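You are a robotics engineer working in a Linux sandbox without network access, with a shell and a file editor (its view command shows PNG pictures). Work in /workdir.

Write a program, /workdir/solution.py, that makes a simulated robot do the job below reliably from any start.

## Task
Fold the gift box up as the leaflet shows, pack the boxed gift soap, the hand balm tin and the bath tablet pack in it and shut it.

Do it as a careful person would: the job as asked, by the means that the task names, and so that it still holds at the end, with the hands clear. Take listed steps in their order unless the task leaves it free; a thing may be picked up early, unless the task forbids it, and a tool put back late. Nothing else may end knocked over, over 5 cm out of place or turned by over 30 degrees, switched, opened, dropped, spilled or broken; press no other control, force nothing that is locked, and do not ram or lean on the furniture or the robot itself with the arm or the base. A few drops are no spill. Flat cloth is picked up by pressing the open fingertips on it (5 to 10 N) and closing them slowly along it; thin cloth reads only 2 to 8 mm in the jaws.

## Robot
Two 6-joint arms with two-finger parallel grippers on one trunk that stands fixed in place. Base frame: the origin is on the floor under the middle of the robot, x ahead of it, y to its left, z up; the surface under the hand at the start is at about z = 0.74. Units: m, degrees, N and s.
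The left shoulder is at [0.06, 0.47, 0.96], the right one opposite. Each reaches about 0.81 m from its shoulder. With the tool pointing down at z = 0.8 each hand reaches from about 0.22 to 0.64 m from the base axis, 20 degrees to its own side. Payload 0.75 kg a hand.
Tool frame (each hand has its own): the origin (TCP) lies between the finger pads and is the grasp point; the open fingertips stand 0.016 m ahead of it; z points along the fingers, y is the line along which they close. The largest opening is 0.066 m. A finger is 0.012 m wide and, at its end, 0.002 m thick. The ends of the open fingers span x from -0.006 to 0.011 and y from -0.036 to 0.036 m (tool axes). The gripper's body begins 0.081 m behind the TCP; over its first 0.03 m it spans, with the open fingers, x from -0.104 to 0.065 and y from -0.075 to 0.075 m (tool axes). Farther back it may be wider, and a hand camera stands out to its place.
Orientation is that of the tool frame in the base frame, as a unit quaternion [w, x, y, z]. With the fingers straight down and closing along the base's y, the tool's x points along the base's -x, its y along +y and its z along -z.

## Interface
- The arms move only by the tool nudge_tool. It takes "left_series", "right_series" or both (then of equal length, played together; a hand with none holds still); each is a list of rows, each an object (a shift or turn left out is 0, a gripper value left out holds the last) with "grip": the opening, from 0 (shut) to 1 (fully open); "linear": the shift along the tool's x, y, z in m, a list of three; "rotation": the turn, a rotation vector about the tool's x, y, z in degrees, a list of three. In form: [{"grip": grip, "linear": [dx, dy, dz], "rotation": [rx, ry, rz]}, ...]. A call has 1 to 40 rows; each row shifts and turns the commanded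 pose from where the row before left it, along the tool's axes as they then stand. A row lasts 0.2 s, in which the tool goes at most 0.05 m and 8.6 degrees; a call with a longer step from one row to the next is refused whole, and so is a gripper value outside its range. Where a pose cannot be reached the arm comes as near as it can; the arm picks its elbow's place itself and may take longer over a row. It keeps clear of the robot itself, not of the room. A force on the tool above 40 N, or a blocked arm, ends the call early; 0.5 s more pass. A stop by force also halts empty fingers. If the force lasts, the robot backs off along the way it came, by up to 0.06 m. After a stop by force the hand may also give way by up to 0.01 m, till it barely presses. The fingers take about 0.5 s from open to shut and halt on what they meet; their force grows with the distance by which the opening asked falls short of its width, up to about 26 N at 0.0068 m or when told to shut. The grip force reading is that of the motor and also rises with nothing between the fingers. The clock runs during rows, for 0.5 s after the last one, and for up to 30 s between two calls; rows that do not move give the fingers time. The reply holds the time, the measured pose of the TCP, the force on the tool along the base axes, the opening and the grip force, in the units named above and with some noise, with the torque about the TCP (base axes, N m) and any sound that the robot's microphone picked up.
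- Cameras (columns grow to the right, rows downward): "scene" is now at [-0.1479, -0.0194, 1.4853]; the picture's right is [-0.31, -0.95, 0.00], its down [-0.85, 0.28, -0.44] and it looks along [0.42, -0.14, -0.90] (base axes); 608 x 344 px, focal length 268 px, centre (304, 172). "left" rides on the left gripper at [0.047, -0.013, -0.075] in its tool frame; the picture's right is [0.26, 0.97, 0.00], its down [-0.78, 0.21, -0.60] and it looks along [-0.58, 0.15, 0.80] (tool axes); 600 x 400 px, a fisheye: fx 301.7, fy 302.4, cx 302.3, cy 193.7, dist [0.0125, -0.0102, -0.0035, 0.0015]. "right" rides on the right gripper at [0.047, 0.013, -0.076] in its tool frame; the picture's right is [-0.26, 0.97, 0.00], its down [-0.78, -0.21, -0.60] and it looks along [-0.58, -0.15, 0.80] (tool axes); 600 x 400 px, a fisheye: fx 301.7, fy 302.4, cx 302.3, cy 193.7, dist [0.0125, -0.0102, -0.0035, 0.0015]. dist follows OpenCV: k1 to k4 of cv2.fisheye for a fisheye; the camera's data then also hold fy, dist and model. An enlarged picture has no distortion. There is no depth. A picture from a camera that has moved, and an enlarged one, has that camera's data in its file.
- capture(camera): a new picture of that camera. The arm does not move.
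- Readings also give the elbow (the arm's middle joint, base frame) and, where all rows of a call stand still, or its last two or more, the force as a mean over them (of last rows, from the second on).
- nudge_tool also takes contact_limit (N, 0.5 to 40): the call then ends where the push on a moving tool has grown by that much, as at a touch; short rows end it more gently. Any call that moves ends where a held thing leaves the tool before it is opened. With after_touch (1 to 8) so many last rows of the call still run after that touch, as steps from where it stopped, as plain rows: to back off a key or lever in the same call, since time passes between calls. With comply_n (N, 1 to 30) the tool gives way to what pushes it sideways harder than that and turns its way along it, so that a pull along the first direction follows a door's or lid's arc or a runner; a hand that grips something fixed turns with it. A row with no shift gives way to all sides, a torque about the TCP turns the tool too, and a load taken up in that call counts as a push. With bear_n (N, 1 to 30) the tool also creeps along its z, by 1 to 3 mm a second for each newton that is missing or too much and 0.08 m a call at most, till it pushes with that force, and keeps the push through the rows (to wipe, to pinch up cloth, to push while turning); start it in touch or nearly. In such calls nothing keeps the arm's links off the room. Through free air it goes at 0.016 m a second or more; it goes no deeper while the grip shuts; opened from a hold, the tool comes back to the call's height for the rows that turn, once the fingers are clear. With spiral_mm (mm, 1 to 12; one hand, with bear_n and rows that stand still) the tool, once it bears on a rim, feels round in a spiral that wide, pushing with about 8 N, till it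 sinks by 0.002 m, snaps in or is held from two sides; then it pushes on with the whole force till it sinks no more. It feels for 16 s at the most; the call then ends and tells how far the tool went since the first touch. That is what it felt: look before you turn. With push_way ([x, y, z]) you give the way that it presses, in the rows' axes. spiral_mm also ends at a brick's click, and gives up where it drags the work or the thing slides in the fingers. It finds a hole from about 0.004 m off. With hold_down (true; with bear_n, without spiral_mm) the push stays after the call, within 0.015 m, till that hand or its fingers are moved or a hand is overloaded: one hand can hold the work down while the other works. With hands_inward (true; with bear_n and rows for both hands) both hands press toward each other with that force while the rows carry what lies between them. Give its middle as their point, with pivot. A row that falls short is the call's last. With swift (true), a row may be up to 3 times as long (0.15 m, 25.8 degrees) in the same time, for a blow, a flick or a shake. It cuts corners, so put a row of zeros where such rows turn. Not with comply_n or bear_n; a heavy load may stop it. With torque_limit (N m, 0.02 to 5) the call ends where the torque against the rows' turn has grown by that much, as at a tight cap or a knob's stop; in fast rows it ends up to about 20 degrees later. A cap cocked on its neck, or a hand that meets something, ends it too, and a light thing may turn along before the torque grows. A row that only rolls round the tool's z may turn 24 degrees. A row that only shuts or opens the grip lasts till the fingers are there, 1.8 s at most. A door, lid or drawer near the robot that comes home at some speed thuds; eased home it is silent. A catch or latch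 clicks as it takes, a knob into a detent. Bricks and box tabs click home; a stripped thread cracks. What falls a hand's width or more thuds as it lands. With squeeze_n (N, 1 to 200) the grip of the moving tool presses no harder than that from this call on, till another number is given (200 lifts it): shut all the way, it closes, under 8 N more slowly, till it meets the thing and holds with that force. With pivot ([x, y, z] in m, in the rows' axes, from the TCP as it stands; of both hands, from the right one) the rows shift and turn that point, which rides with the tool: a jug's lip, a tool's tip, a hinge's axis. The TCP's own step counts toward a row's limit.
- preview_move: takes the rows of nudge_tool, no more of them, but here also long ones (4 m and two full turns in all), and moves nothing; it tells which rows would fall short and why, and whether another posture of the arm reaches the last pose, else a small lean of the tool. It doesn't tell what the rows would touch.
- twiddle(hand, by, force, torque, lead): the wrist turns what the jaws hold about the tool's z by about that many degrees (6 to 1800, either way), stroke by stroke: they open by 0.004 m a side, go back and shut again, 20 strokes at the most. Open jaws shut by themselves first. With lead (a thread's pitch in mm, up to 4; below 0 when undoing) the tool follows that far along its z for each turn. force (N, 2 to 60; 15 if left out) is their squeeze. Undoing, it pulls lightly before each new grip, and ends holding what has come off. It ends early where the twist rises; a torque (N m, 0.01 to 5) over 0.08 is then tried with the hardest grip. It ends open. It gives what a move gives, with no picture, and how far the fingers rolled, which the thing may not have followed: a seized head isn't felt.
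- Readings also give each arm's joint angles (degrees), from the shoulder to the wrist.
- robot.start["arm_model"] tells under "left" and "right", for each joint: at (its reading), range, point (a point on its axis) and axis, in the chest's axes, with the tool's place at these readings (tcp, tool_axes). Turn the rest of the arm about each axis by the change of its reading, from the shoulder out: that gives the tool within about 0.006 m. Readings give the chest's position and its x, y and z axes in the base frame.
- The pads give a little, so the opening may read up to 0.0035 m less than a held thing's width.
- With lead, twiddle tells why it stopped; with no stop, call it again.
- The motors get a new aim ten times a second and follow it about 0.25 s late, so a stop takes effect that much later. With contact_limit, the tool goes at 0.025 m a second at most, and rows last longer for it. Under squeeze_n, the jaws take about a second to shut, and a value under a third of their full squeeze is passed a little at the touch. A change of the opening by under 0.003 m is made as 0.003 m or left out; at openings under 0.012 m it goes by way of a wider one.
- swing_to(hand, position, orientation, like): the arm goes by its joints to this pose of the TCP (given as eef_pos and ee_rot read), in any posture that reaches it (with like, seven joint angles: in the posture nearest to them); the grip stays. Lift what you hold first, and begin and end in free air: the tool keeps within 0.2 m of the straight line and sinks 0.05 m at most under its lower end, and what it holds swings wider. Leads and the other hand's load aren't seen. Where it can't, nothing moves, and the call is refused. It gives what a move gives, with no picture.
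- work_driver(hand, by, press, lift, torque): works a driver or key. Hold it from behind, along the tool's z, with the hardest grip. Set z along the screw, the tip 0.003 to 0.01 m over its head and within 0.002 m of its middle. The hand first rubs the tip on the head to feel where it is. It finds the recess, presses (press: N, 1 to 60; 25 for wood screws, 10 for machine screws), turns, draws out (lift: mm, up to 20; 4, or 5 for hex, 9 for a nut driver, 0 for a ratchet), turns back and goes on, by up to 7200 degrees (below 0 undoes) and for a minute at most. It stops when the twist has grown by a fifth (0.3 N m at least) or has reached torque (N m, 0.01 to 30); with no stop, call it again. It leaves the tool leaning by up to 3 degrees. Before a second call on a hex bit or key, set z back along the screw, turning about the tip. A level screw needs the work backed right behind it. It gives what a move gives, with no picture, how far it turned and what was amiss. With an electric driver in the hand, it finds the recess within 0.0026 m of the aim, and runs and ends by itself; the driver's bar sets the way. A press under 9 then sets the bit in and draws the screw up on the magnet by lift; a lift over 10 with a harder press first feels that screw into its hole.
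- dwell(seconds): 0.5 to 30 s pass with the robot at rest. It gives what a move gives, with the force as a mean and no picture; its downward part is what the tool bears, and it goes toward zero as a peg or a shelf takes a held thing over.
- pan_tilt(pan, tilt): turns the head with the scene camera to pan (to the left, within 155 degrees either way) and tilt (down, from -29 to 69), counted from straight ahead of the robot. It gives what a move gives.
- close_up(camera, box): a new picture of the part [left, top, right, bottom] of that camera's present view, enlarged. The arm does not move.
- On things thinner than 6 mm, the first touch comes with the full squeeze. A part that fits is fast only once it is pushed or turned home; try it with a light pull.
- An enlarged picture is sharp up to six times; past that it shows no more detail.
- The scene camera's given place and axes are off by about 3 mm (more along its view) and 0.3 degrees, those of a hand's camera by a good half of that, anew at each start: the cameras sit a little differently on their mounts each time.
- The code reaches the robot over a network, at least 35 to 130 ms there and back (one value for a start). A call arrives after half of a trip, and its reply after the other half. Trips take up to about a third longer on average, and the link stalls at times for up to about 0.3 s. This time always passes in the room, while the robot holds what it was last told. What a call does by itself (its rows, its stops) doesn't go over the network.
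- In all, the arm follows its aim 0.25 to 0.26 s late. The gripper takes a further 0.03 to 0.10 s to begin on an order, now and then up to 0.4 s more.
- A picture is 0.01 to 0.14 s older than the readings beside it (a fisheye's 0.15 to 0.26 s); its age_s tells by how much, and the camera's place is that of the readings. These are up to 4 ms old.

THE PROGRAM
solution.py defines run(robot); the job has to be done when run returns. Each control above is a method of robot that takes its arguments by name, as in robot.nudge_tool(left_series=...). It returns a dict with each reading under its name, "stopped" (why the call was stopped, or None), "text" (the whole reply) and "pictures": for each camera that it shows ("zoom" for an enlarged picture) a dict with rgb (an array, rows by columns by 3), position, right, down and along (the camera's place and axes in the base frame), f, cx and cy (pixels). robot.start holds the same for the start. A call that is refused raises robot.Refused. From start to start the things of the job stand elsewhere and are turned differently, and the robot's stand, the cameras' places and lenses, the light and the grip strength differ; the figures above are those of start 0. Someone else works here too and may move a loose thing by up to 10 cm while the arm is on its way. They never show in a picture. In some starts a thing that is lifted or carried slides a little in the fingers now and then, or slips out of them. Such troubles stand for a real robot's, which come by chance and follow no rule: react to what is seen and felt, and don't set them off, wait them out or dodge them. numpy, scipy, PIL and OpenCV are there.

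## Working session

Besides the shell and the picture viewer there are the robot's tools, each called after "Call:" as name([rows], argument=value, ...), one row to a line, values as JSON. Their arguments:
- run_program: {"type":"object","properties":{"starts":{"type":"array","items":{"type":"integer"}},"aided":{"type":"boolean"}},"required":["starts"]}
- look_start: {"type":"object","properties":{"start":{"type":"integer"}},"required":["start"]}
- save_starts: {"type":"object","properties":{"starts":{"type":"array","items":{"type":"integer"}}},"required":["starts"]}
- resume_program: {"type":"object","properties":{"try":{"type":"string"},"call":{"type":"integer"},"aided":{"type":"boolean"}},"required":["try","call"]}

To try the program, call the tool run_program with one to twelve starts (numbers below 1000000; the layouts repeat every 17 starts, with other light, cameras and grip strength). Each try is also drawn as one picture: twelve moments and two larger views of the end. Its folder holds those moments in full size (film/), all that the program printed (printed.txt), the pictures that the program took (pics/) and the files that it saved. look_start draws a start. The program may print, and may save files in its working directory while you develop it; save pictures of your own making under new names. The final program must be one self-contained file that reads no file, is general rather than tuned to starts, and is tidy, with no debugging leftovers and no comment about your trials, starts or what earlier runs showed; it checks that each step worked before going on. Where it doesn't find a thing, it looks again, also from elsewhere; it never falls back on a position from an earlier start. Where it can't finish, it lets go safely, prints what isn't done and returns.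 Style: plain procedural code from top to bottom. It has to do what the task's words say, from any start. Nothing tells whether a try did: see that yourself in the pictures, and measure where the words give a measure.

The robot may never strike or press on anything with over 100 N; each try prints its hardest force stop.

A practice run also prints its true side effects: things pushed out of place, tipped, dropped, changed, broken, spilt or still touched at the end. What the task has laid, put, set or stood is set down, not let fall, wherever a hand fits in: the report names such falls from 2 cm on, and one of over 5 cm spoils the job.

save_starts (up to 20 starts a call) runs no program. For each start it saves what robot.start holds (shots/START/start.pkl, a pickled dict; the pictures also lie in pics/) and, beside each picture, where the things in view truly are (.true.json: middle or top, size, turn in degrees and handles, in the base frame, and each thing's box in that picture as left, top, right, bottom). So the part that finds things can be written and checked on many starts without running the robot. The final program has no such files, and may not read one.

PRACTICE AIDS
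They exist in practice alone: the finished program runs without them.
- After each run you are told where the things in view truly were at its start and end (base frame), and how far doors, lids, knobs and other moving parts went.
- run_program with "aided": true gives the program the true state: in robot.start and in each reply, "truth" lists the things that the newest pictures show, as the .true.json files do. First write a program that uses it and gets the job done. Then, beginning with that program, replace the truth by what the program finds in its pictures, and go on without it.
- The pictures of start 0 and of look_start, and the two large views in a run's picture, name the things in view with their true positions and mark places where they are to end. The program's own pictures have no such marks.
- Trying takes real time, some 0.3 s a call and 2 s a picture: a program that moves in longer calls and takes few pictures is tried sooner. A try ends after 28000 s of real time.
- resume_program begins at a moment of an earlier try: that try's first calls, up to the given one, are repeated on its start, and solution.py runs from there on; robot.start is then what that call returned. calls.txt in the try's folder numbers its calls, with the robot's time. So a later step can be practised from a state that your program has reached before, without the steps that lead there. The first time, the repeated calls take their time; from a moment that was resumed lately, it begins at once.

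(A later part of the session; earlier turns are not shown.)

Call:
run_program(starts=[135,136])

```text
start 135: the program ran to its end; ended at 1193 s after 688 calls; force stops 0; side effects: none; picture: runs/084_start135/film.png
truly, at the start (base frame, m): gift box middle [0.327, 0.101, 0.741], turned 7.0 degrees; boxed gift soap middle [0.346, -0.198, 0.751], turned 136.0 degrees; gift box inside top [0.327, 0.103, 0.743], turned 7.0 degrees; hand balm tin middle [0.505, -0.088, 0.75], turned -2.0 degrees; bath tablet pack middle [0.56, -0.175, 0.75], turned 38.0 degrees; gift box right side middle [0.439, 0.114, 0.741], turned to -0.0 degrees (shut 90.0, open 0.0); gift box back wall middle [0.314, 0.209, 0.741], turned to -0.0 degrees (shut 90.0, open 0.0); gift box front wall middle [0.34, -0.007, 0.741], turned to -0.0 degrees (shut 90.0, open 0.0); gift box left side middle [0.215, 0.088, 0.741], turned to -0.0 degrees (shut 90.0, open 0.0); gift box wall top middle [0.343, -0.036, 0.741], turned to -0.0 degrees (shut 90.0, open 0.0); gift box right back ear middle [0.427, 0.221, 0.741], turned to 0.0 degrees (shut 90.0, open 0.0); gift box right front ear middle [0.452, 0.008, 0.741], turned to -0.0 degrees (shut 90.0, open 0.0); gift box left back ear middle [0.202, 0.195, 0.741], turned to 0.0 degrees (shut 90.0, open 0.0); gift box left front ear middle [0.227, -0.019, 0.741], turned to -0.0 degrees (shut 90.0, open 0.0); gift box inner wall middle [0.347, -0.065, 0.741], turned to -0.0 degrees (shut 90.0, open 0.0); gift box lid middle [0.302, 0.311, 0.741], turned to 0.0 degrees (shut 90.0, open 0.0)
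truly, at the end (base frame, m): gift box middle [0.334, -0.029, 0.741], turned -9.0 degrees; gift box inside top [0.334, -0.027, 0.743], turned -9.0 degrees; hand balm tin middle [0.298, 0.002, 0.753], turned -11.0 degrees; bath tablet pack middle [0.311, -0.054, 0.753], turned -10.0 degrees; gift box wall top middle [0.322, -0.107, 0.795], turned to 89.8 degrees (shut 90.0, open 0.0); gift box front wall middle [0.321, -0.11, 0.768], turned to 89.5 degrees (shut 90.0, open 0.0); gift box right front ear middle [0.379, -0.115, 0.768], turned to 89.6 degrees (shut 90.0, open 0.0); gift box inner wall middle [0.323, -0.103, 0.768], turned to 89.5 degrees (shut 90.0, open 0.0); gift box lid flap middle [0.323, -0.099, 0.771], turned to 86.8 degrees (shut 90.0, open 0.0); gift box left front ear middle [0.265, -0.098, 0.768], turned to 89.6 degrees (shut 90.0, open 0.0); leaflet middle [0.657, 0.26, 0.873], turned -85.0 degrees
truly, parts that move: gift box right side turns from 90 (shut) to 0 (open) degrees: -0 at the start, -0 to 157.1 on the way, 89.7 at the end; gift box back wall turns from 90 (shut) to 0 (open) degrees: -0 at the start, -1.4 to 90.5 on the way, 89.1 at the end; gift box front wall turns from 90 (shut) to 0 (open) degrees: -0 at the start, -0 to 90.5 on the way, 89.5 at the end; gift box left side turns from 90 (shut) to 0 (open) degrees: -0 at the start, -0 to 153.7 on the way, 89.9 at the end; gift box wall top turns from 90 (shut) to 0 (open) degrees: -0 at the start, -0 to 96.9 on the way, 89.8 at the end; gift box right back ear turns from 90 (shut) to 0 (open) degrees: 0 at the start, -62.6 to 145.7 on the way, 89.6 at the end; gift box right front ear turns from 90 (shut) to 0 (open) degrees: -0 at the start, -66.2 to 145.1 on the way, 89.6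 at the end; gift box left back ear turns from 90 (shut) to 0 (open) degrees: 0 at the start, -55.1 to 146 on the way, 89.6 at the end
bend 1 0 skipped
crimp 1 76
bend 1 2 
crimp 1 71
bend -1 0 
crimp -1 74
The gift box is folded, packed and shut.

start 136: the program ran to its end; ended at 978 s after 542 calls; force stops 0; side effects: none; picture: runs/084_start136/film.png
truly, at the start (base frame, m): gift box middle [0.376, 0.085, 0.741], turned 24.0 degrees; boxed gift soap middle [0.491, -0.199, 0.751], turned -79.0 degrees; gift box inside top [0.376, 0.086, 0.743], turned 24.0 degrees; hand balm tin middle [0.28, -0.199, 0.75], turned 32.0 degrees; bath tablet pack middle [0.378, -0.204, 0.75], turned 92.0 degrees; gift box left side middle [0.273, 0.038, 0.741], turned to -0.0 degrees (shut 90.0, open 0.0); gift box back wall middle [0.332, 0.183, 0.741], turned to -0.0 degrees (shut 90.0, open 0.0); gift box left back ear middle [0.229, 0.137, 0.741], turned to 0.0 degrees (shut 90.0, open 0.0); gift box front wall middle [0.421, -0.014, 0.741], turned to -0.0 degrees (shut 90.0, open 0.0); gift box left front ear middle [0.317, -0.06, 0.741], turned to -0.0 degrees (shut 90.0, open 0.0); gift box right side middle [0.48, 0.131, 0.741], turned to -0.0 degrees (shut 90.0, open 0.0); gift box wall top middle [0.433, -0.041, 0.741], turned to -0.0 degrees (shut 90.0, open 0.0); gift box right back ear middle [0.435, 0.229, 0.741], turned to 0.0 degrees (shut 90.0, open 0.0); gift box inner wall middle [0.445, -0.068, 0.741], turned to -0.0 degrees (shut 90.0, open 0.0); gift box right front ear middle [0.523, 0.033, 0.741], turned to -0.0 degrees (shut 90.0, open 0.0); gift box lid middle [0.29, 0.277, 0.741], turned to 0.0 degrees (shut 90.0,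 open 0.0)
truly, at the end (base frame, m): gift box middle [0.334, -0.026, 0.741], turned -8.0 degrees; boxed gift soap middle [0.364, -0.009, 0.754], turned -7.0 degrees; gift box inside top [0.334, -0.024, 0.743], turned -8.0 degrees; bath tablet pack middle [0.306, -0.052, 0.753], turned -8.0 degrees; gift box wall top middle [0.323, -0.103, 0.795], turned to 89.2 degrees (shut 90.0, open 0.0); gift box front wall middle [0.322, -0.107, 0.768], turned to 89.5 degrees (shut 90.0, open 0.0); gift box right front ear middle [0.379, -0.111, 0.768], turned to 89.6 degrees (shut 90.0, open 0.0); gift box inner wall middle [0.323, -0.1, 0.768], turned to 90.1 degrees (shut 90.0, open 0.0); gift box lid flap middle [0.324, -0.095, 0.769], turned to 86.3 degrees (shut 90.0, open 0.0)
truly, parts that move: gift box left side turns from 90 (shut) to 0 (open) degrees: -0 at the start, -0 to 153.9 on the way, 89.9 at the end; gift box back wall turns from 90 (shut) to 0 (open) degrees: -0 at the start, -0.9 to 90.5 on the way, 88.8 at the end; gift box left back ear turns from 90 (shut) to 0 (open) degrees: 0 at the start, -55.7 to 147.1 on the way, 89.5 at the end; gift box front wall turns from 90 (shut) to 0 (open) degrees: -0 at the start, -0 to 90.5 on the way, 89.5 at the end; gift box left front ear turns from 90 (shut) to 0 (open) degrees: -0 at the start, -55.8 to 148 on the way, 89.6 at the end; gift box right side turns from 90 (shut) to 0 (open) degrees: -0 at the start, -0 to 157 on the way, 90 at the end; gift box wall top turns from 90 (shut) to 0 (open) degrees: -0 at the start, -0 to 96.9 on the way, 89.2 at the end; gift box right back ear turns from 90 (shut) to 0 (open) degrees: 0 at the start, -61.5 to 146.7 on the way, 89.5 at the end
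bend 1 0 skipped
crimp 1 71
bend 1 2 
crimp 1 71
bend -1 0 
crimp -1 73
The gift box is folded, packed and shut.
```

```bash
cd /workdir && cp old/final_d.py solution.py && md5sum solution.py && tail -3 solution.py
```

```text
1a185442a5dee9abff90e6409fac2768  solution.py
            print('Not done: ' + ', '.join(what for what, _ in STEPS[number:]))
            return
    print('The gift box is folded, packed and shut.')
```

Call:
run_program(starts=[142,144,145,146,147,148,149,150,151,152,158,160])

```text
start 142: the program ran to its end; ended at 984 s after 597 calls; force stops 0; side effects: none; picture: runs/085_start142/film.png
truly, at the start (base frame, m): gift box middle [0.37, 0.148, 0.741], turned -17.0 degrees; boxed gift soap middle [0.508, -0.176, 0.751], turned 136.0 degrees; gift box inside top [0.371, 0.15, 0.743], turned -17.0 degrees; hand balm tin middle [0.544, 0.026, 0.75], turned 80.0 degrees; bath tablet pack middle [0.398, -0.21, 0.75], turned 55.0 degrees; gift box left front ear middle [0.231, 0.078, 0.741], turned to -0.0 degrees (shut 90.0, open 0.0); gift box front wall middle [0.339, 0.045, 0.741], turned to -0.0 degrees (shut 90.0, open 0.0); gift box left side middle [0.262, 0.181, 0.741], turned to -0.0 degrees (shut 90.0, open 0.0); gift box wall top middle [0.33, 0.016, 0.741], turned to -0.0 degrees (shut 90.0, open 0.0); gift box inner wall middle [0.321, -0.012, 0.741], turned to -0.0 degrees (shut 90.0, open 0.0); gift box right front ear middle [0.447, 0.012, 0.741], turned to -0.0 degrees (shut 90.0, open 0.0); gift box left back ear middle [0.294, 0.284, 0.741], turned to 0.0 degrees (shut 90.0, open 0.0); gift box back wall middle [0.402, 0.252, 0.741], turned to -0.0 degrees (shut 90.0, open 0.0); gift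 box right side middle [0.479, 0.115, 0.741], turned to -0.0 degrees (shut 90.0, open 0.0); gift box right back ear middle [0.51, 0.218, 0.741], turned to 0.0 degrees (shut 90.0, open 0.0); gift box left lid wing middle [0.335, 0.383, 0.741], turned to 0.0 degrees (shut 90.0, open 0.0)
truly, at the end (base frame, m): gift box middle [0.32, -0.023, 0.741], turned -9.0 degrees; boxed gift soap middle [0.357, -0.007, 0.754], turned 171.0 degrees; gift box inside top [0.321, -0.022, 0.743], turned -9.0 degrees; hand balm tin middle [0.283, 0.01, 0.753], turned 176.0 degrees; bath tablet pack middle [0.295, -0.047, 0.753], turned -9.0 degrees; gift box wall top middle [0.309, -0.101, 0.795], turned to 89.6 degrees (shut 90.0, open 0.0); gift box front wall middle [0.308, -0.104, 0.768], turned to 89.5 degrees (shut 90.0, open 0.0); gift box right front ear middle [0.365, -0.11, 0.768], turned to 89.6 degrees (shut 90.0, open 0.0); gift box lid flap middle [0.31, -0.093, 0.775], turned to 88.3 degrees (shut 90.0, open 0.0); gift box inner wall middle [0.309, -0.097, 0.768], turned to 89.6 degrees (shut 90.0, open 0.0)
truly, parts that move: gift box left front ear turns from 90 (shut) to 0 (open) degrees: -0 at the start, -51.4 to 150.5 on the way, 89.6 at the end; gift box front wall turns from 90 (shut) to 0 (open) degrees: -0 at the start, -0 to 90.5 on the way, 89.5 at the end; gift box left side turns from 90 (shut) to 0 (open) degrees: -0 at the start, -0 to 152.7 on the way, 89.5 at the end; gift box wall top turns from 90 (shut) to 0 (open) degrees: -0 at the start, -0 to 96.9 on the way, 89.6 at the end; gift box inner wall turns from 90 (shut) to 0 (open) degrees: -0 at the start, -0 to 109.4 on the way, 89.6 at the end; gift box right front ear turns from 90 (shut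) to 0 (open) degrees: -0 at the start, -65.6 to 147 on the way, 89.6 at the end; gift box left back ear turns from 90 (shut) to 0 (open) degrees: 0 at the start, -51.4 to 144.1 on the way, 89.5 at the end; gift box back wall turns from 90 (shut) to 0 (open) degrees: -0 at the start, -1.1 to 90.5 on the way, 89.8 at the end
The gift box is folded, packed and shut.

start 144: the program ran to its end; ended at 979 s after 565 calls; force stops 0; side effects: none; picture: runs/085_start144/film.png
truly, at the start (base frame, m): gift box middle [0.41, 0.122, 0.741], turned -14.0 degrees; boxed gift soap middle [0.356, -0.182, 0.751], turned -155.0 degrees; gift box inside top [0.41, 0.124, 0.743], turned -14.0 degrees; hand balm tin middle [0.338, -0.267, 0.75], turned -72.0 degrees; bath tablet pack middle [0.533, -0.153, 0.75], turned -1.0 degrees; gift box left front ear middle [0.275, 0.044, 0.741], turned to -0.0 degrees (shut 90.0, open 0.0); gift box left side middle [0.3, 0.149, 0.741], turned to -0.0 degrees (shut 90.0, open 0.0); gift box inner wall middle [0.37, -0.041, 0.741], turned to -0.0 degrees (shut 90.0, open 0.0); gift box front wall middle [0.384, 0.017, 0.741], turned to -0.0 degrees (shut 90.0, open 0.0); gift box wall top middle [0.377, -0.012, 0.741], turned to -0.0 degrees (shut 90.0, open 0.0); gift box left back ear middle [0.325, 0.253, 0.741], turned to 0.0 degrees (shut 90.0, open 0.0); gift box right front ear middle [0.494, -0.009, 0.741], turned to -0.0 degrees (shut 90.0, open 0.0); gift box back wall middle [0.435, 0.227, 0.741], turned to -0.0 degrees (shut 90.0, open 0.0); gift box right side middle [0.52, 0.096, 0.741], turned to -0.0 degrees (shut 90.0, open 0.0); gift box right back ear middle [0.545, 0.2, 0.741], turned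 to 0.0 degrees (shut 90.0, open 0.0); gift box left lid wing middle [0.361, 0.355, 0.741], turned to 0.0 degrees (shut 90.0, open 0.0)
truly, at the end (base frame, m): gift box middle [0.322, -0.023, 0.741], turned -9.0 degrees; gift box inside top [0.323, -0.021, 0.743], turned -9.0 degrees; bath tablet pack middle [0.297, -0.046, 0.753], turned -8.0 degrees; gift box wall top middle [0.311, -0.1, 0.795], turned to 89.0 degrees (shut 90.0, open 0.0); gift box front wall middle [0.31, -0.104, 0.768], turned to 89.5 degrees (shut 90.0, open 0.0); gift box right front ear middle [0.367, -0.109, 0.768], turned to 89.6 degrees (shut 90.0, open 0.0); gift box inner wall middle [0.311, -0.097, 0.768], turned to 90.2 degrees (shut 90.0, open 0.0); gift box lid flap middle [0.312, -0.092, 0.773], turned to 87.5 degrees (shut 90.0, open 0.0); gift box left front ear middle [0.254, -0.092, 0.768], turned to 89.6 degrees (shut 90.0, open 0.0)
truly, parts that move: gift box left front ear turns from 90 (shut) to 0 (open) degrees: -0 at the start, -50.2 to 147.4 on the way, 89.6 at the end; gift box left side turns from 90 (shut) to 0 (open) degrees: -0 at the start, -0 to 152.3 on the way, 89.5 at the end; gift box inner wall turns from 90 (shut) to 0 (open) degrees: -0 at the start, -0 to 109.8 on the way, 90.2 at the end; gift box front wall turns from 90 (shut) to 0 (open) degrees: -0 at the start, -0 to 90.5 on the way, 89.5 at the end; gift box wall top turns from 90 (shut) to 0 (open) degrees: -0 at the start, -0 to 97.2 on the way, 89 at the end; gift box left back ear turns from 90 (shut) to 0 (open) degrees: 0 at the start, -50.2 to 143.8 on the way, 89.6 at the end; gift box right front ear turns from 90 (shut) to 0 (open) degrees: -0 at the start, -62.5 to 147.3 on the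 way, 89.6 at the end; gift box back wall turns from 90 (shut) to 0 (open) degrees: -0 at the start, -1.3 to 90.5 on the way, 89.7 at the end
The gift box is folded, packed and shut.

start 145: the program ran to its end; ended at 1028 s after 592 calls; force stops 0; side effects: none; picture: runs/085_start145/film.png
truly, at the start (base frame, m): gift box middle [0.376, 0.08, 0.741], turned 3.0 degrees; boxed gift soap middle [0.308, -0.243, 0.751], turned 0.0 degrees; gift box inside top [0.376, 0.082, 0.743], turned 3.0 degrees; hand balm tin middle [0.596, -0.162, 0.75], turned -147.0 degrees; bath tablet pack middle [0.437, -0.194, 0.75], turned 147.0 degrees; gift box inner wall middle [0.386, -0.087, 0.741], turned to -0.0 degrees (shut 90.0, open 0.0); gift box wall top middle [0.384, -0.058, 0.741], turned to -0.0 degrees (shut 90.0, open 0.0); gift box left front ear middle [0.27, -0.034, 0.741], turned to -0.0 degrees (shut 90.0, open 0.0); gift box front wall middle [0.383, -0.028, 0.741], turned to -0.0 degrees (shut 90.0, open 0.0); gift box left side middle [0.263, 0.074, 0.741], turned to -0.0 degrees (shut 90.0, open 0.0); gift box back wall middle [0.37, 0.188, 0.741], turned to -0.0 degrees (shut 90.0, open 0.0); gift box left back ear middle [0.257, 0.181, 0.741], turned to 0.0 degrees (shut 90.0, open 0.0); gift box right side middle [0.489, 0.087, 0.741], turned to -0.0 degrees (shut 90.0, open 0.0); gift box right back ear middle [0.483, 0.194, 0.741], turned to 0.0 degrees (shut 90.0, open 0.0); gift box lid middle [0.364, 0.291, 0.741], turned to 0.0 degrees (shut 90.0, open 0.0); gift box right front ear middle [0.495, -0.021, 0.741], turned to -0.0 degrees (shut 90.0, open 0.0)
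truly, at the end (base frame, m): gift box middle [0.326, -0.025, 0.741], turned -9.0 degrees; boxed gift soap middle [0.358, -0.007, 0.754], turned 172.0 degrees; gift box inside top [0.326, -0.023, 0.743], turned -9.0 degrees; hand balm tin middle [0.291, 0.005, 0.753], turned 176.0 degrees; bath tablet pack middle [0.299, -0.051, 0.753], turned -9.0 degrees; gift box wall top middle [0.314, -0.103, 0.794], turned to 90.8 degrees (shut 90.0, open 0.0); gift box front wall middle [0.314, -0.106, 0.768], turned to 89.5 degrees (shut 90.0, open 0.0); gift box right front ear middle [0.371, -0.111, 0.768], turned to 89.6 degrees (shut 90.0, open 0.0); gift box inner wall middle [0.315, -0.099, 0.768], turned to 88.4 degrees (shut 90.0, open 0.0); gift box lid flap middle [0.315, -0.095, 0.773], turned to 87.5 degrees (shut 90.0, open 0.0); gift box left front ear middle [0.258, -0.094, 0.768], turned to 89.6 degrees (shut 90.0, open 0.0)
truly, parts that move: gift box inner wall turns from 90 (shut) to 0 (open) degrees: -0 at the start, -0 to 109.3 on the way, 88.4 at the end; gift box wall top turns from 90 (shut) to 0 (open) degrees: -0 at the start, -0 to 97 on the way, 90.8 at the end; gift box left front ear turns from 90 (shut) to 0 (open) degrees: -0 at the start, -55.3 to 148.2 on the way, 89.6 at the end; gift box front wall turns from 90 (shut) to 0 (open) degrees: -0 at the start, -0 to 90.5 on the way, 89.5 at the end; gift box left side turns from 90 (shut) to 0 (open) degrees: -0 at the start, -0 to 153.7 on the way, 89.6 at the end; gift box back wall turns from 90 (shut) to 0 (open) degrees: -0 at the start, -1 to 90.5 on the way, 90.2 at the end; gift box left back ear turns from 90 (shut) to 0 (open) degrees: 0 at the start, -55.2 to 145.3 on the way,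 89.8 at the end; gift box right side turns from 90 (shut) to 0 (open) degrees: -0 at the start, -0 to 157.1 on the way, 89.8 at the end
The gift box is folded, packed and shut.

start 146: the program ran to its end; ended at 998 s after 604 calls; force stops 0; side effects: none; picture: runs/085_start146/film.png
truly, at the start (base frame, m): gift box middle [0.414, 0.246, 0.741], turned 1.0 degrees; boxed gift soap middle [0.27, -0.099, 0.751], turned 109.0 degrees; gift box inside top [0.414, 0.248, 0.743], turned 1.0 degrees; hand balm tin middle [0.509, -0.038, 0.75], turned -21.0 degrees; bath tablet pack middle [0.425, -0.127, 0.75], turned 17.0 degrees; gift box back wall middle [0.412, 0.354, 0.741], turned to -0.0 degrees (shut 90.0, open 0.0); gift box left side middle [0.301, 0.244, 0.741], turned to -0.0 degrees (shut 90.0, open 0.0); gift box left back ear middle [0.299, 0.352, 0.741], turned to 0.0 degrees (shut 90.0, open 0.0); gift box right side middle [0.527, 0.248, 0.741], turned to -0.0 degrees (shut 90.0, open 0.0); gift box front wall middle [0.415, 0.138, 0.741], turned to -0.0 degrees (shut 90.0, open 0.0); gift box right back ear middle [0.525, 0.355, 0.741], turned to 0.0 degrees (shut 90.0, open 0.0); gift box left front ear middle [0.302, 0.137, 0.741], turned to -0.0 degrees (shut 90.0, open 0.0); gift box lid middle [0.411, 0.457, 0.741], turned to 0.0 degrees (shut 90.0, open 0.0); gift box wall top middle [0.416, 0.108, 0.741], turned to -0.0 degrees (shut 90.0, open 0.0); gift box left lid wing middle [0.308, 0.459, 0.741], turned to 0.0 degrees (shut 90.0, open 0.0); gift box right front ear middle [0.528, 0.14, 0.741], turned to -0.0 degrees (shut 90.0, open 0.0)
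truly, at the end (base frame, m): gift box middle [0.331, -0.032, 0.741], turned -10.0 degrees; boxed gift soap middle [0.364, -0.015, 0.754], turned 170.0 degrees; gift box inside top [0.331, -0.03, 0.743], turned -10.0 degrees; hand balm tin middle [0.296, -0.002, 0.753], turned -79.0 degrees; bath tablet pack middle [0.306, -0.057, 0.753], turned -10.0 degrees; gift box wall top middle [0.317, -0.109, 0.794], turned to 90.7 degrees (shut 90.0, open 0.0); gift box front wall middle [0.317, -0.113, 0.768], turned to 89.5 degrees (shut 90.0, open 0.0); gift box right front ear middle [0.374, -0.119, 0.768], turned to 89.6 degrees (shut 90.0, open 0.0); gift box inner wall middle [0.318, -0.106, 0.768], turned to 88.6 degrees (shut 90.0, open 0.0); gift box lid flap middle [0.319, -0.101, 0.768], turned to 85.7 degrees (shut 90.0, open 0.0); gift box left front ear middle [0.261, -0.099, 0.768], turned to 89.6 degrees (shut 90.0, open 0.0)
truly, parts that move: gift box back wall turns from 90 (shut) to 0 (open) degrees: -0 at the start, -1.3 to 90.5 on the way, 88.4 at the end; gift box left side turns from 90 (shut) to 0 (open) degrees: -0 at the start, -0 to 154.2 on the way, 89.9 at the end; gift box left back ear turns from 90 (shut) to 0 (open) degrees: 0 at the start, -56.7 to 147.4 on the way, 89.5 at the end; gift box right side turns from 90 (shut) to 0 (open) degrees: -0 at the start, -0 to 157.5 on the way, 89.7 at the end; gift box front wall turns from 90 (shut) to 0 (open) degrees: -0 at the start, -0 to 90.5 on the way, 89.5 at the end; gift box right back ear turns from 90 (shut) to 0 (open) degrees: 0 at the start, -63.8 to 145.8 on the way, 89.5 at the end; gift box left front ear turns from 90 (shut) to 0 (open) degrees: -0 at the start, -56.8 to 149.7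 on the way, 89.6 at the end; gift box lid turns from 90 (shut) to 0 (open) degrees: 0 at the start, -7.4 to 94.1 on the way, 94.1 at the end
The gift box is folded, packed and shut.

start 147: the program ran to its end; ended at 1007 s after 600 calls; force stops 0; side effects: none; picture: runs/085_start147/film.png
truly, at the start (base frame, m): gift box middle [0.44, 0.174, 0.741], turned 11.0 degrees; boxed gift soap middle [0.36, -0.038, 0.751], turned -94.0 degrees; gift box inside top [0.439, 0.176, 0.743], turned 11.0 degrees; hand balm tin middle [0.536, -0.076, 0.75], turned -75.0 degrees; bath tablet pack middle [0.525, -0.152, 0.75], turned -16.0 degrees; gift box left back ear middle [0.308, 0.258, 0.741], turned to 0.0 degrees (shut 90.0, open 0.0); gift box back wall middle [0.419, 0.28, 0.741], turned to -0.0 degrees (shut 90.0, open 0.0); gift box inner wall middle [0.472, 0.009, 0.741], turned to -0.0 degrees (shut 90.0, open 0.0); gift box left side middle [0.329, 0.153, 0.741], turned to -0.0 degrees (shut 90.0, open 0.0); gift box left front ear middle [0.349, 0.047, 0.741], turned to -0.0 degrees (shut 90.0, open 0.0); gift box wall top middle [0.466, 0.038, 0.741], turned to -0.0 degrees (shut 90.0, open 0.0); gift box left lid wing middle [0.299, 0.365, 0.741], turned to 0.0 degrees (shut 90.0, open 0.0); gift box lid middle [0.4, 0.381, 0.741], turned to 0.0 degrees (shut 90.0, open 0.0); gift box front wall middle [0.46, 0.068, 0.741], turned to -0.0 degrees (shut 90.0, open 0.0); gift box right back ear middle [0.53, 0.301, 0.741], turned to 0.0 degrees (shut 90.0, open 0.0); gift box right side middle [0.551, 0.195, 0.741], turned to -0.0 degrees (shut 90.0, open 0.0)
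truly, at the end (base frame, m): gift box middle [0.324, -0.022, 0.741], turned -8.0 degrees; boxed gift soap middle [0.356, -0.007, 0.754], turned -8.0 degrees; gift box inside top [0.325, -0.02, 0.743], turned -8.0 degrees; hand balm tin middle [0.29, 0.008, 0.753], turned 170.0 degrees; bath tablet pack middle [0.301, -0.049, 0.753], turned 170.0 degrees; gift box wall top middle [0.313, -0.099, 0.795], turned to 89.9 degrees (shut 90.0, open 0.0); gift box front wall middle [0.312, -0.103, 0.768], turned to 89.5 degrees (shut 90.0, open 0.0); gift box right front ear middle [0.369, -0.108, 0.768], turned to 89.6 degrees (shut 90.0, open 0.0); gift box inner wall middle [0.313, -0.096, 0.768], turned to 89.4 degrees (shut 90.0, open 0.0); gift box lid flap middle [0.314, -0.092, 0.766], turned to 87.7 degrees (shut 90.0, open 0.0); gift box left front ear middle [0.256, -0.091, 0.768], turned to 89.6 degrees (shut 90.0, open 0.0)
truly, parts that move: gift box left back ear turns from 90 (shut) to 0 (open) degrees: 0 at the start, -50.3 to 143.8 on the way, 89.6 at the end; gift box back wall turns from 90 (shut) to 0 (open) degrees: -0 at the start, -1 to 90.5 on the way, 90 at the end; gift box inner wall turns from 90 (shut) to 0 (open) degrees: -0 at the start, -0 to 109.2 on the way, 89.4 at the end; gift box left side turns from 90 (shut) to 0 (open) degrees: -0 at the start, -0 to 152.4 on the way, 89.5 at the end; gift box left front ear turns from 90 (shut) to 0 (open) degrees: -0 at the start, -50.4 to 144.9 on the way, 89.6 at the end; gift box wall top turns from 90 (shut) to 0 (open) degrees: -0 at the start, -0 to 96.8 on the way, 89.9 at the end; gift box left lid wing turns from 90 (shut) to 0 (open) degrees: 0 at the start, 0 to 163.1 on the way,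 96.1 at the end; gift box lid turns from 90 (shut) to 0 (open) degrees: 0 at the start, -5.2 to 92.5 on the way, 92.5 at the end
The gift box is folded, packed and shut.

start 148: the program ran to its end; ended at 1111 s after 638 calls; force stops 0; side effects: none; picture: runs/085_start148/film.png
truly, at the start (base frame, m): gift box middle [0.415, 0.059, 0.741], turned 35.0 degrees; boxed gift soap middle [0.433, -0.231, 0.751], turned 111.0 degrees; gift box inside top [0.414, 0.06, 0.743], turned 35.0 degrees; hand balm tin middle [0.339, -0.325, 0.75], turned -60.0 degrees; bath tablet pack middle [0.343, -0.187, 0.75], turned 66.0 degrees; gift box back wall middle [0.354, 0.148, 0.741], turned to -0.0 degrees (shut 90.0, open 0.0); gift box left side middle [0.322, -0.006, 0.741], turned to -0.0 degrees (shut 90.0, open 0.0); gift box left back ear middle [0.261, 0.083, 0.741], turned to 0.0 degrees (shut 90.0, open 0.0); gift box left front ear middle [0.384, -0.094, 0.741], turned to -0.0 degrees (shut 90.0, open 0.0); gift box front wall middle [0.477, -0.03, 0.741], turned to -0.0 degrees (shut 90.0, open 0.0); gift box right side middle [0.508, 0.124, 0.741], turned to -0.0 degrees (shut 90.0, open 0.0); gift box lid middle [0.295, 0.233, 0.741], turned to 0.0 degrees (shut 90.0, open 0.0); gift box right back ear middle [0.447, 0.212, 0.741], turned to 0.0 degrees (shut 90.0, open 0.0); gift box left lid wing middle [0.209, 0.177, 0.741], turned to 0.0 degrees (shut 90.0, open 0.0); gift box wall top middle [0.494, -0.054, 0.741], turned to -0.0 degrees (shut 90.0, open 0.0); gift box inner wall middle [0.511, -0.079, 0.741], turned to -0.0 degrees (shut 90.0, open 0.0)
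truly, at the end (base frame, m): gift box middle [0.337, -0.023, 0.741], turned -9.0 degrees; boxed gift soap middle [0.371, -0.007, 0.754], turned 172.0 degrees; gift box inside top [0.337, -0.021, 0.743], turned -9.0 degrees; hand balm tin middle [0.3, 0.009, 0.753], turned 171.0 degrees; gift box wall top middle [0.325, -0.101, 0.794], turned to 90.7 degrees (shut 90.0, open 0.0); gift box front wall middle [0.324, -0.104, 0.768], turned to 89.5 degrees (shut 90.0, open 0.0); gift box right front ear middle [0.381, -0.109, 0.768], turned to 89.6 degrees (shut 90.0, open 0.0); gift box inner wall middle [0.325, -0.097, 0.768], turned to 88.5 degrees (shut 90.0, open 0.0); gift box left front ear middle [0.268, -0.092, 0.768], turned to 89.6 degrees (shut 90.0, open 0.0); gift box lid flap middle [0.326, -0.093, 0.766], turned to 86.5 degrees (shut 90.0, open 0.0); gift box left back ear middle [0.292, 0.063, 0.768], turned to 89.5 degrees (shut 90.0, open 0.0)
truly, parts that move: gift box back wall turns from 90 (shut) to 0 (open) degrees: -0 at the start, -0.9 to 90.5 on the way, 89.1 at the end; gift box left side turns from 90 (shut) to 0 (open) degrees: -0 at the start, -0 to 153.6 on the way, 89.6 at the end; gift box left back ear turns from 90 (shut) to 0 (open) degrees: 0 at the start, -54.6 to 145.6 on the way, 89.5 at the end; gift box left front ear turns from 90 (shut) to 0 (open) degrees: -0 at the start, -54.6 to 150 on the way, 89.6 at the end; gift box front wall turns from 90 (shut) to 0 (open) degrees: -0 at the start, -0 to 90.5 on the way, 89.5 at the end; gift box right side turns from 90 (shut) to 0 (open) degrees: -0 at the start, -0 to 156.7 on the way, 89.9 at the end; gift box lid turns from 90 (shut) to 0 (open) degrees: 0 at the start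, -5.4 to 93.5 on the way, 93.5 at the end; gift box right back ear turns from 90 (shut) to 0 (open) degrees: 0 at the start, -61.7 to 146.9 on the way, 89.6 at the end
The gift box is folded, packed and shut.

start 149: the program ran to its end; ended at 1054 s after 630 calls; force stops 0; side effects: none; picture: runs/085_start149/film.png
truly, at the start (base frame, m): gift box middle [0.322, 0.106, 0.741], turned 9.0 degrees; boxed gift soap middle [0.34, -0.24, 0.751], turned 61.0 degrees; gift box inside top [0.322, 0.108, 0.743], turned 9.0 degrees; hand balm tin middle [0.32, -0.147, 0.75], turned -97.0 degrees; bath tablet pack middle [0.52, -0.106, 0.75], turned 116.0 degrees; gift box right side middle [0.434, 0.123, 0.741], turned to -0.0 degrees (shut 90.0, open 0.0); gift box right back ear middle [0.417, 0.23, 0.741], turned to 0.0 degrees (shut 90.0, open 0.0); gift box back wall middle [0.305, 0.213, 0.741], turned to -0.0 degrees (shut 90.0, open 0.0); gift box right front ear middle [0.45, 0.017, 0.741], turned to -0.0 degrees (shut 90.0, open 0.0); gift box front wall middle [0.339, -0.001, 0.741], turned to -0.0 degrees (shut 90.0, open 0.0); gift box wall top middle [0.343, -0.031, 0.741], turned to -0.0 degrees (shut 90.0, open 0.0); gift box inner wall middle [0.348, -0.06, 0.741], turned to -0.0 degrees (shut 90.0, open 0.0); gift box right lid wing middle [0.39, 0.334, 0.741], turned to 0.0 degrees (shut 90.0, open 0.0); gift box left side middle [0.21, 0.088, 0.741], turned to -0.0 degrees (shut 90.0, open 0.0); gift box lid middle [0.289, 0.315, 0.741], turned to 0.0 degrees (shut 90.0, open 0.0); gift box left back ear middle [0.194, 0.195, 0.741], turned to 0.0 degrees (shut 90.0, open 0.0)
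truly, at the end (base frame, m): gift box middle [0.341, -0.025, 0.741], turned -9.0 degrees; gift box inside top [0.341, -0.023, 0.743], turned -9.0 degrees; bath tablet pack middle [0.315, -0.049, 0.753], turned -9.0 degrees; gift box wall top middle [0.329, -0.103, 0.795], turned to 90.1 degrees (shut 90.0, open 0.0); gift box front wall middle [0.329, -0.106, 0.768], turned to 89.5 degrees (shut 90.0, open 0.0); gift box right front ear middle [0.386, -0.111, 0.768], turned to 89.6 degrees (shut 90.0, open 0.0); gift box inner wall middle [0.33, -0.099, 0.768], turned to 89.1 degrees (shut 90.0, open 0.0); gift box left front ear middle [0.272, -0.094, 0.768], turned to 89.6 degrees (shut 90.0, open 0.0); gift box lid flap middle [0.33, -0.095, 0.766], turned to 87.0 degrees (shut 90.0, open 0.0)
truly, parts that move: gift box right side turns from 90 (shut) to 0 (open) degrees: -0 at the start, -0 to 157.9 on the way, 89.6 at the end; gift box right back ear turns from 90 (shut) to 0 (open) degrees: 0 at the start, -63.8 to 145.4 on the way, 89.6 at the end; gift box back wall turns from 90 (shut) to 0 (open) degrees: -0 at the start, -1.1 to 90.5 on the way, 89.6 at the end; gift box right front ear turns from 90 (shut) to 0 (open) degrees: -0 at the start, -68.5 to 143.5 on the way, 89.6 at the end; gift box front wall turns from 90 (shut) to 0 (open) degrees: -0 at the start, -0 to 90.5 on the way, 89.5 at the end; gift box wall top turns from 90 (shut) to 0 (open) degrees: -0 at the start, -0 to 97 on the way, 90.1 at the end; gift box inner wall turns from 90 (shut) to 0 (open) degrees: -0 at the start, -0 to 109.3 on the way, 89.1 at the end; gift box right lid wing turns from 90 (shut) to 0 (open) degrees: 0 at the start, 0 to 159.9 on the way, 94.1 at the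 end
The gift box is folded, packed and shut.

start 150: the program ran to its end; ended at 1099 s after 660 calls; force stops 0; side effects: none; picture: runs/085_start150/film.png
truly, at the start (base frame, m): gift box middle [0.271, 0.22, 0.741], turned -18.0 degrees; boxed gift soap middle [0.319, -0.089, 0.751], turned 72.0 degrees; gift box inside top [0.271, 0.222, 0.743], turned -18.0 degrees; hand balm tin middle [0.544, -0.024, 0.75], turned 69.0 degrees; bath tablet pack middle [0.462, 0.086, 0.75], turned 164.0 degrees; gift box right front ear middle [0.345, 0.083, 0.741], turned to -0.0 degrees (shut 90.0, open 0.0); gift box inner wall middle [0.219, 0.061, 0.741], turned to -0.0 degrees (shut 90.0, open 0.0); gift box wall top middle [0.228, 0.089, 0.741], turned to -0.0 degrees (shut 90.0, open 0.0); gift box right lid wing middle [0.435, 0.393, 0.741], turned to 0.0 degrees (shut 90.0, open 0.0); gift box front wall middle [0.237, 0.117, 0.741], turned to -0.0 degrees (shut 90.0, open 0.0); gift box right back ear middle [0.412, 0.288, 0.741], turned to 0.0 degrees (shut 90.0, open 0.0); gift box lid middle [0.336, 0.421, 0.741], turned to 0.0 degrees (shut 90.0, open 0.0); leaflet middle [0.663, 0.291, 0.873], turned -79.0 degrees; gift box back wall middle [0.304, 0.323, 0.741], turned to -0.0 degrees (shut 90.0, open 0.0); gift box right side middle [0.378, 0.185, 0.741], turned to -0.0 degrees (shut 90.0, open 0.0); gift box lid flap middle [0.367, 0.515, 0.741], turned to 0.0 degrees (shut 90.0, open 0.0)
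truly, at the end (base frame, m): gift box middle [0.33, -0.027, 0.741], turned -10.0 degrees; gift box inside top [0.33, -0.026, 0.743], turned -10.0 degrees; hand balm tin middle [0.293, 0.002, 0.753], turned 60.0 degrees; bath tablet pack middle [0.302, -0.052, 0.753], turned -11.0 degrees; gift box wall top middle [0.317, -0.105, 0.794], turned to 90.5 degrees (shut 90.0, open 0.0); gift box front wall middle [0.316, -0.108, 0.768], turned to 89.5 degrees (shut 90.0, open 0.0); gift box right front ear middle [0.373, -0.114, 0.768], turned to 89.6 degrees (shut 90.0, open 0.0); gift box inner wall middle [0.317, -0.101, 0.768], turned to 88.7 degrees (shut 90.0, open 0.0); gift box lid flap middle [0.318, -0.097, 0.771], turned to 87.0 degrees (shut 90.0, open 0.0); leaflet middle [0.665, 0.29, 0.873], turned -79.0 degrees
truly, parts that move: gift box right front ear turns from 90 (shut) to 0 (open) degrees: -0 at the start, -67.8 to 143.1 on the way, 89.6 at the end; gift box inner wall turns from 90 (shut) to 0 (open) degrees: -0 at the start, -0 to 109.5 on the way, 88.7 at the end; gift box wall top turns from 90 (shut) to 0 (open) degrees: -0 at the start, -0 to 96.9 on the way, 90.5 at the end; gift box right lid wing turns from 90 (shut) to 0 (open) degrees: 0 at the start, 0 to 158.8 on the way, 93 at the end; gift box front wall turns from 90 (shut) to 0 (open) degrees: -0 at the start, -0 to 90.5 on the way, 89.5 at the end; gift box right back ear turns from 90 (shut) to 0 (open) degrees: 0 at the start, -63 to 145.1 on the way, 89.6 at the end; gift box lid turns from 90 (shut) to 0 (open) degrees: 0 at the start, -8.7 to 93.2 on the way, 92.8 at the end; gift box back wall turns from 90 (shut) to 0 (open) degrees: -0 at the start, -1.2 to 90.5 on the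 way, 87.7 at the end
The gift box is folded, packed and shut.

start 151: the program ran to its end; ended at 1028 s after 589 calls; force stops 0; side effects: none; picture: runs/085_start151/film.png
truly, at the start (base frame, m): gift box middle [0.324, 0.164, 0.741], turned -12.0 degrees; boxed gift soap middle [0.392, -0.099, 0.751], turned 127.0 degrees; gift box inside top [0.324, 0.166, 0.743], turned -12.0 degrees; hand balm tin middle [0.289, -0.209, 0.75], turned -162.0 degrees; bath tablet pack middle [0.388, -0.205, 0.75], turned -159.0 degrees; gift box front wall middle [0.3, 0.058, 0.741], turned to -0.0 degrees (shut 90.0, open 0.0); gift box left front ear middle [0.19, 0.083, 0.741], turned to -0.0 degrees (shut 90.0, open 0.0); gift box wall top middle [0.294, 0.029, 0.741], turned to -0.0 degrees (shut 90.0, open 0.0); gift box left side middle [0.213, 0.188, 0.741], turned to -0.0 degrees (shut 90.0, open 0.0); gift box inner wall middle [0.288, 0.0, 0.741], turned to -0.0 degrees (shut 90.0, open 0.0); gift box right front ear middle [0.411, 0.035, 0.741], turned to -0.0 degrees (shut 90.0, open 0.0); gift box right side middle [0.434, 0.14, 0.741], turned to -0.0 degrees (shut 90.0, open 0.0); gift box back wall middle [0.347, 0.27, 0.741], turned to -0.0 degrees (shut 90.0, open 0.0); gift box left back ear middle [0.236, 0.293, 0.741], turned to 0.0 degrees (shut 90.0, open 0.0); gift box right back ear middle [0.457, 0.245, 0.741], turned to 0.0 degrees (shut 90.0, open 0.0); leaflet middle [0.625, 0.085, 0.873], turned -106.0 degrees
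truly, at the end (base frame, m): gift box middle [0.327, -0.019, 0.741], turned -9.0 degrees; boxed gift soap middle [0.356, -0.002, 0.754], turned 171.0 degrees; gift box inside top [0.327, -0.017, 0.743], turned -9.0 degrees; hand balm tin middle [0.286, 0.012, 0.753], turned 39.0 degrees; gift box wall top middle [0.315, -0.096, 0.794], turned to 90.8 degrees (shut 90.0, open 0.0); gift box front wall middle [0.314, -0.099, 0.768], turned to 89.5 degrees (shut 90.0, open 0.0); gift box right front ear middle [0.372, -0.105, 0.768], turned to 89.6 degrees (shut 90.0, open 0.0); gift box inner wall middle [0.316, -0.092, 0.768], turned to 88.4 degrees (shut 90.0, open 0.0); gift box lid flap middle [0.316, -0.088, 0.775], turned to 88.2 degrees (shut 90.0, open 0.0); gift box left front ear middle [0.258, -0.087, 0.768], turned to 89.6 degrees (shut 90.0, open 0.0); gift box left back ear middle [0.282, 0.068, 0.768], turned to 89.5 degrees (shut 90.0, open 0.0)
truly, parts that move: gift box front wall turns from 90 (shut) to 0 (open) degrees: -0 at the start, -0 to 90.5 on the way, 89.5 at the end; gift box left front ear turns from 90 (shut) to 0 (open) degrees: -0 at the start, -57 to 149.3 on the way, 89.6 at the end; gift box wall top turns from 90 (shut) to 0 (open) degrees: -0 at the start, -0 to 97.1 on the way, 90.8 at the end; gift box left side turns from 90 (shut) to 0 (open) degrees: -0 at the start, -0 to 154.3 on the way, 89.5 at the end; gift box inner wall turns from 90 (shut) to 0 (open) degrees: -0 at the start, -0 to 109.3 on the way, 88.4 at the end; gift box right front ear turns from 90 (shut) to 0 (open) degrees: -0 at the start, -66.9 to 148.5 on the way, 89.6 at the end; gift box right side turns from 90 (shut) to 0 (open) degrees: -0 at the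 start, -0 to 157.4 on the way, 89.5 at the end; gift box back wall turns from 90 (shut) to 0 (open) degrees: -0 at the start, -1.1 to 90.5 on the way, 89.9 at the end
The gift box is folded, packed and shut.

start 152: the program ran to its end; ended at 1076 s after 669 calls; force stops 0; side effects: none; picture: runs/085_start152/film.png
truly, at the start (base frame, m): gift box middle [0.327, 0.101, 0.741], turned 7.0 degrees; boxed gift soap middle [0.346, -0.198, 0.751], turned 136.0 degrees; gift box inside top [0.327, 0.103, 0.743], turned 7.0 degrees; hand balm tin middle [0.505, -0.088, 0.75], turned -2.0 degrees; bath tablet pack middle [0.56, -0.175, 0.75], turned 38.0 degrees; gift box right back ear middle [0.427, 0.221, 0.741], turned to 0.0 degrees (shut 90.0, open 0.0); gift box back wall middle [0.314, 0.209, 0.741], turned to -0.0 degrees (shut 90.0, open 0.0); gift box right side middle [0.439, 0.114, 0.741], turned to -0.0 degrees (shut 90.0, open 0.0); gift box right lid wing middle [0.404, 0.326, 0.741], turned to 0.0 degrees (shut 90.0, open 0.0); gift box lid middle [0.302, 0.311, 0.741], turned to 0.0 degrees (shut 90.0, open 0.0); gift box left back ear middle [0.202, 0.195, 0.741], turned to 0.0 degrees (shut 90.0, open 0.0); gift box right front ear middle [0.452, 0.008, 0.741], turned to -0.0 degrees (shut 90.0, open 0.0); gift box front wall middle [0.34, -0.007, 0.741], turned to -0.0 degrees (shut 90.0, open 0.0); gift box left side middle [0.215, 0.088, 0.741], turned to -0.0 degrees (shut 90.0, open 0.0); gift box wall top middle [0.343, -0.036, 0.741], turned to -0.0 degrees (shut 90.0, open 0.0); leaflet middle [0.657, 0.26, 0.873], turned -85.0 degrees
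truly, at the end (base frame, m): gift box middle [0.32, -0.032, 0.741], turned -8.0 degrees; gift box inside top [0.321, -0.03, 0.743], turned -8.0 degrees; hand balm tin middle [0.284, 0.001, 0.753], turned -13.0 degrees; bath tablet pack middle [0.293, -0.059, 0.753], turned -9.0 degrees; gift box wall top middle [0.31, -0.11, 0.795], turned to 89.2 degrees (shut 90.0, open 0.0); gift box front wall middle [0.309, -0.113, 0.768], turned to 89.5 degrees (shut 90.0, open 0.0); gift box right front ear middle [0.366, -0.118, 0.768], turned to 89.6 degrees (shut 90.0, open 0.0); gift box inner wall middle [0.31, -0.106, 0.768], turned to 90.0 degrees (shut 90.0, open 0.0); gift box lid flap middle [0.311, -0.102, 0.774], turned to 87.9 degrees (shut 90.0, open 0.0); gift box left front ear middle [0.253, -0.102, 0.768], turned to 89.6 degrees (shut 90.0, open 0.0); leaflet middle [0.657, 0.26, 0.873], turned -85.0 degrees
truly, parts that move: gift box right back ear turns from 90 (shut) to 0 (open) degrees: 0 at the start, -62.3 to 143.4 on the way, 89.8 at the end; gift box back wall turns from 90 (shut) to 0 (open) degrees: -0 at the start, -0.9 to 90.5 on the way, 90.1 at the end; gift box right side turns from 90 (shut) to 0 (open) degrees: -0 at the start, -0 to 157.1 on the way, 89.5 at the end; gift box right lid wing turns from 90 (shut) to 0 (open) degrees: 0 at the start, -0.1 to 159.4 on the way, 90.3 at the end; gift box lid turns from 90 (shut) to 0 (open) degrees: 0 at the start, -6.2 to 92.5 on the way, 91.7 at the end; gift box left back ear turns from 90 (shut) to 0 (open) degrees: 0 at the start, -59.7 to 145.5 on the way, 89.7 at the end; gift box right front ear turns from 90 (shut) to 0 (open) degrees: -0 at the start, -66.1 to 147.1 on the way, 89.6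 at the end; gift box front wall turns from 90 (shut) to 0 (open) degrees: -0 at the start, -0 to 90.5 on the way, 89.5 at the end
The gift box is folded, packed and shut.

start 158: the program ran to its end; ended at 1467 s after 841 calls; force stops 0; side effects: none; picture: runs/085_start158/film.png
truly, at the start (base frame, m): gift box middle [0.288, 0.135, 0.741], turned 2.0 degrees; boxed gift soap middle [0.311, -0.141, 0.751], turned 177.0 degrees; gift box inside top [0.288, 0.137, 0.743], turned 2.0 degrees; hand balm tin middle [0.437, -0.065, 0.75], turned -41.0 degrees; bath tablet pack middle [0.535, -0.107, 0.75], turned -155.0 degrees; gift box inner wall middle [0.293, -0.032, 0.741], turned to -0.0 degrees (shut 90.0, open 0.0); gift box right side middle [0.401, 0.139, 0.741], turned to -0.0 degrees (shut 90.0, open 0.0); gift box wall top middle [0.292, -0.003, 0.741], turned to -0.0 degrees (shut 90.0, open 0.0); gift box back wall middle [0.285, 0.243, 0.741], turned to -0.0 degrees (shut 90.0, open 0.0); gift box right back ear middle [0.398, 0.246, 0.741], turned to 0.0 degrees (shut 90.0, open 0.0); gift box front wall middle [0.291, 0.027, 0.741], turned to -0.0 degrees (shut 90.0, open 0.0); gift box right front ear middle [0.404, 0.031, 0.741], turned to -0.0 degrees (shut 90.0, open 0.0); gift box left side middle [0.175, 0.132, 0.741], turned to -0.0 degrees (shut 90.0, open 0.0); gift box left back ear middle [0.172, 0.239, 0.741], turned to 0.0 degrees (shut 90.0, open 0.0); gift box left front ear middle [0.178, 0.024, 0.741], turned to -0.0 degrees (shut 90.0, open 0.0); gift box lid middle [0.282, 0.346, 0.741], turned to 0.0 degrees (shut 90.0, open 0.0)
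truly, at the end (base frame, m): gift box middle [0.325, -0.031, 0.741], turned -9.0 degrees; gift box inside top [0.325, -0.029, 0.743], turned -9.0 degrees; hand balm tin middle [0.287, 0.001, 0.753], turned -50.0 degrees; bath tablet pack middle [0.297, -0.055, 0.753], turned 170.0 degrees; gift box wall top middle [0.312, -0.108, 0.795], turned to 87.5 degrees (shut 90.0, open 0.0); gift box front wall middle [0.312, -0.111, 0.768], turned to 89.5 degrees (shut 90.0, open 0.0); gift box right front ear middle [0.369, -0.117, 0.768], turned to 89.6 degrees (shut 90.0, open 0.0); gift box inner wall middle [0.313, -0.104, 0.769], turned to 91.7 degrees (shut 90.0, open 0.0); gift box lid flap middle [0.313, -0.101, 0.766], turned to 87.0 degrees (shut 90.0, open 0.0); gift box left front ear middle [0.256, -0.099, 0.768], turned to 89.6 degrees (shut 90.0, open 0.0)
truly, parts that move: gift box inner wall turns from 90 (shut) to 0 (open) degrees: -0 at the start, -0 to 109.9 on the way, 91.7 at the end; gift box right side turns from 90 (shut) to 0 (open) degrees: -0 at the start, -0 to 154.6 on the way, 89.5 at the end; gift box wall top turns from 90 (shut) to 0 (open) degrees: -0 at the start, -0 to 97.3 on the way, 87.5 at the end; gift box back wall turns from 90 (shut) to 0 (open) degrees: -0 at the start, -1.1 to 90.4 on the way, 89.5 at the end; gift box right back ear turns from 90 (shut) to 0 (open) degrees: 0 at the start, -58 to 143.4 on the way, 89.6 at the end; gift box front wall turns from 90 (shut) to 0 (open) degrees: -0 at the start, -0 to 90.5 on the way, 89.5 at the end; gift box right front ear turns from 90 (shut) to 0 (open) degrees: -0 at the start, -58 to 146.6 on the way, 89.6 at the end; gift box left side turns from 90 (shut) to 0 (open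) degrees: -0 at the start, -0 to 145.9 on the way, 89.5 at the end
Trouble with folding the sides: the left side does not stand
The gift box is folded, packed and shut.

start 160: the program ran to its end; ended at 1134 s after 660 calls; force stops 0; side effects: none; picture: runs/085_start160/film.png
truly, at the start (base frame, m): gift box middle [0.336, 0.16, 0.741], turned -8.0 degrees; boxed gift soap middle [0.311, -0.268, 0.751], turned -115.0 degrees; gift box inside top [0.336, 0.162, 0.743], turned -8.0 degrees; hand balm tin middle [0.322, -0.125, 0.75], turned 97.0 degrees; bath tablet pack middle [0.397, -0.135, 0.75], turned 84.0 degrees; gift box left side middle [0.224, 0.176, 0.741], turned to -0.0 degrees (shut 90.0, open 0.0); gift box front wall middle [0.321, 0.053, 0.741], turned to -0.0 degrees (shut 90.0, open 0.0); gift box back wall middle [0.351, 0.268, 0.741], turned to -0.0 degrees (shut 90.0, open 0.0); gift box wall top middle [0.316, 0.023, 0.741], turned to -0.0 degrees (shut 90.0, open 0.0); gift box right side middle [0.448, 0.145, 0.741], turned to -0.0 degrees (shut 90.0, open 0.0); gift box left front ear middle [0.209, 0.069, 0.741], turned to -0.0 degrees (shut 90.0, open 0.0); gift box left back ear middle [0.239, 0.282, 0.741], turned to 0.0 degrees (shut 90.0, open 0.0); gift box inner wall middle [0.312, -0.006, 0.741], turned to -0.0 degrees (shut 90.0, open 0.0); gift box right front ear middle [0.433, 0.038, 0.741], turned to -0.0 degrees (shut 90.0, open 0.0); gift box right back ear middle [0.462, 0.251, 0.741], turned to 0.0 degrees (shut 90.0, open 0.0); leaflet middle [0.601, 0.233, 0.873], turned -89.0 degrees
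truly, at the end (base frame, m): gift box middle [0.319, -0.021, 0.741], turned -8.0 degrees; boxed gift soap middle [0.348, -0.002, 0.754], turned -7.0 degrees; gift box inside top [0.319, -0.02, 0.743], turned -8.0 degrees; bath tablet pack middle [0.291, -0.045, 0.753], turned -8.0 degrees; gift box wall top middle [0.308, -0.099, 0.795], turned to 89.5 degrees (shut 90.0, open 0.0); leaflet middle [0.601, 0.233, 0.873], turned -89.0 degrees; gift box front wall middle [0.308, -0.102, 0.768], turned to 89.5 degrees (shut 90.0, open 0.0); gift box right front ear middle [0.365, -0.107, 0.768], turned to 89.6 degrees (shut 90.0, open 0.0); gift box lid flap middle [0.309, -0.091, 0.776], turned to 88.5 degrees (shut 90.0, open 0.0); gift box inner wall middle [0.309, -0.095, 0.768], turned to 89.7 degrees (shut 90.0, open 0.0); gift box left front ear middle [0.251, -0.091, 0.768], turned to 89.6 degrees (shut 90.0, open 0.0)
truly, parts that move: gift box left side turns from 90 (shut) to 0 (open) degrees: -0 at the start, -0 to 154.9 on the way, 89.5 at the end; gift box front wall turns from 90 (shut) to 0 (open) degrees: -0 at the start, -0 to 90.5 on the way, 89.5 at the end; gift box back wall turns from 90 (shut) to 0 (open) degrees: -0 at the start, -1 to 90.4 on the way, 90.1 at the end; gift box wall top turns from 90 (shut) to 0 (open) degrees: -0 at the start, -0 to 97.1 on the way, 89.5 at the end; gift box right side turns from 90 (shut) to 0 (open) degrees: -0 at the start, -0 to 157.4 on the way, 89.8 at the end; gift box left front ear turns from 90 (shut) to 0 (open) degrees: -0 at the start, -59.2 to 149.9 on the way, 89.6 at the end; gift box left back ear turns from 90 (shut) to 0 (open) degrees: 0 at the start, -59.2 to 143.5 on the way, 89.6 at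 the end; gift box inner wall turns from 90 (shut) to 0 (open) degrees: -0 at the start, -0 to 109.5 on the way, 89.7 at the end
The gift box is folded, packed and shut.
```

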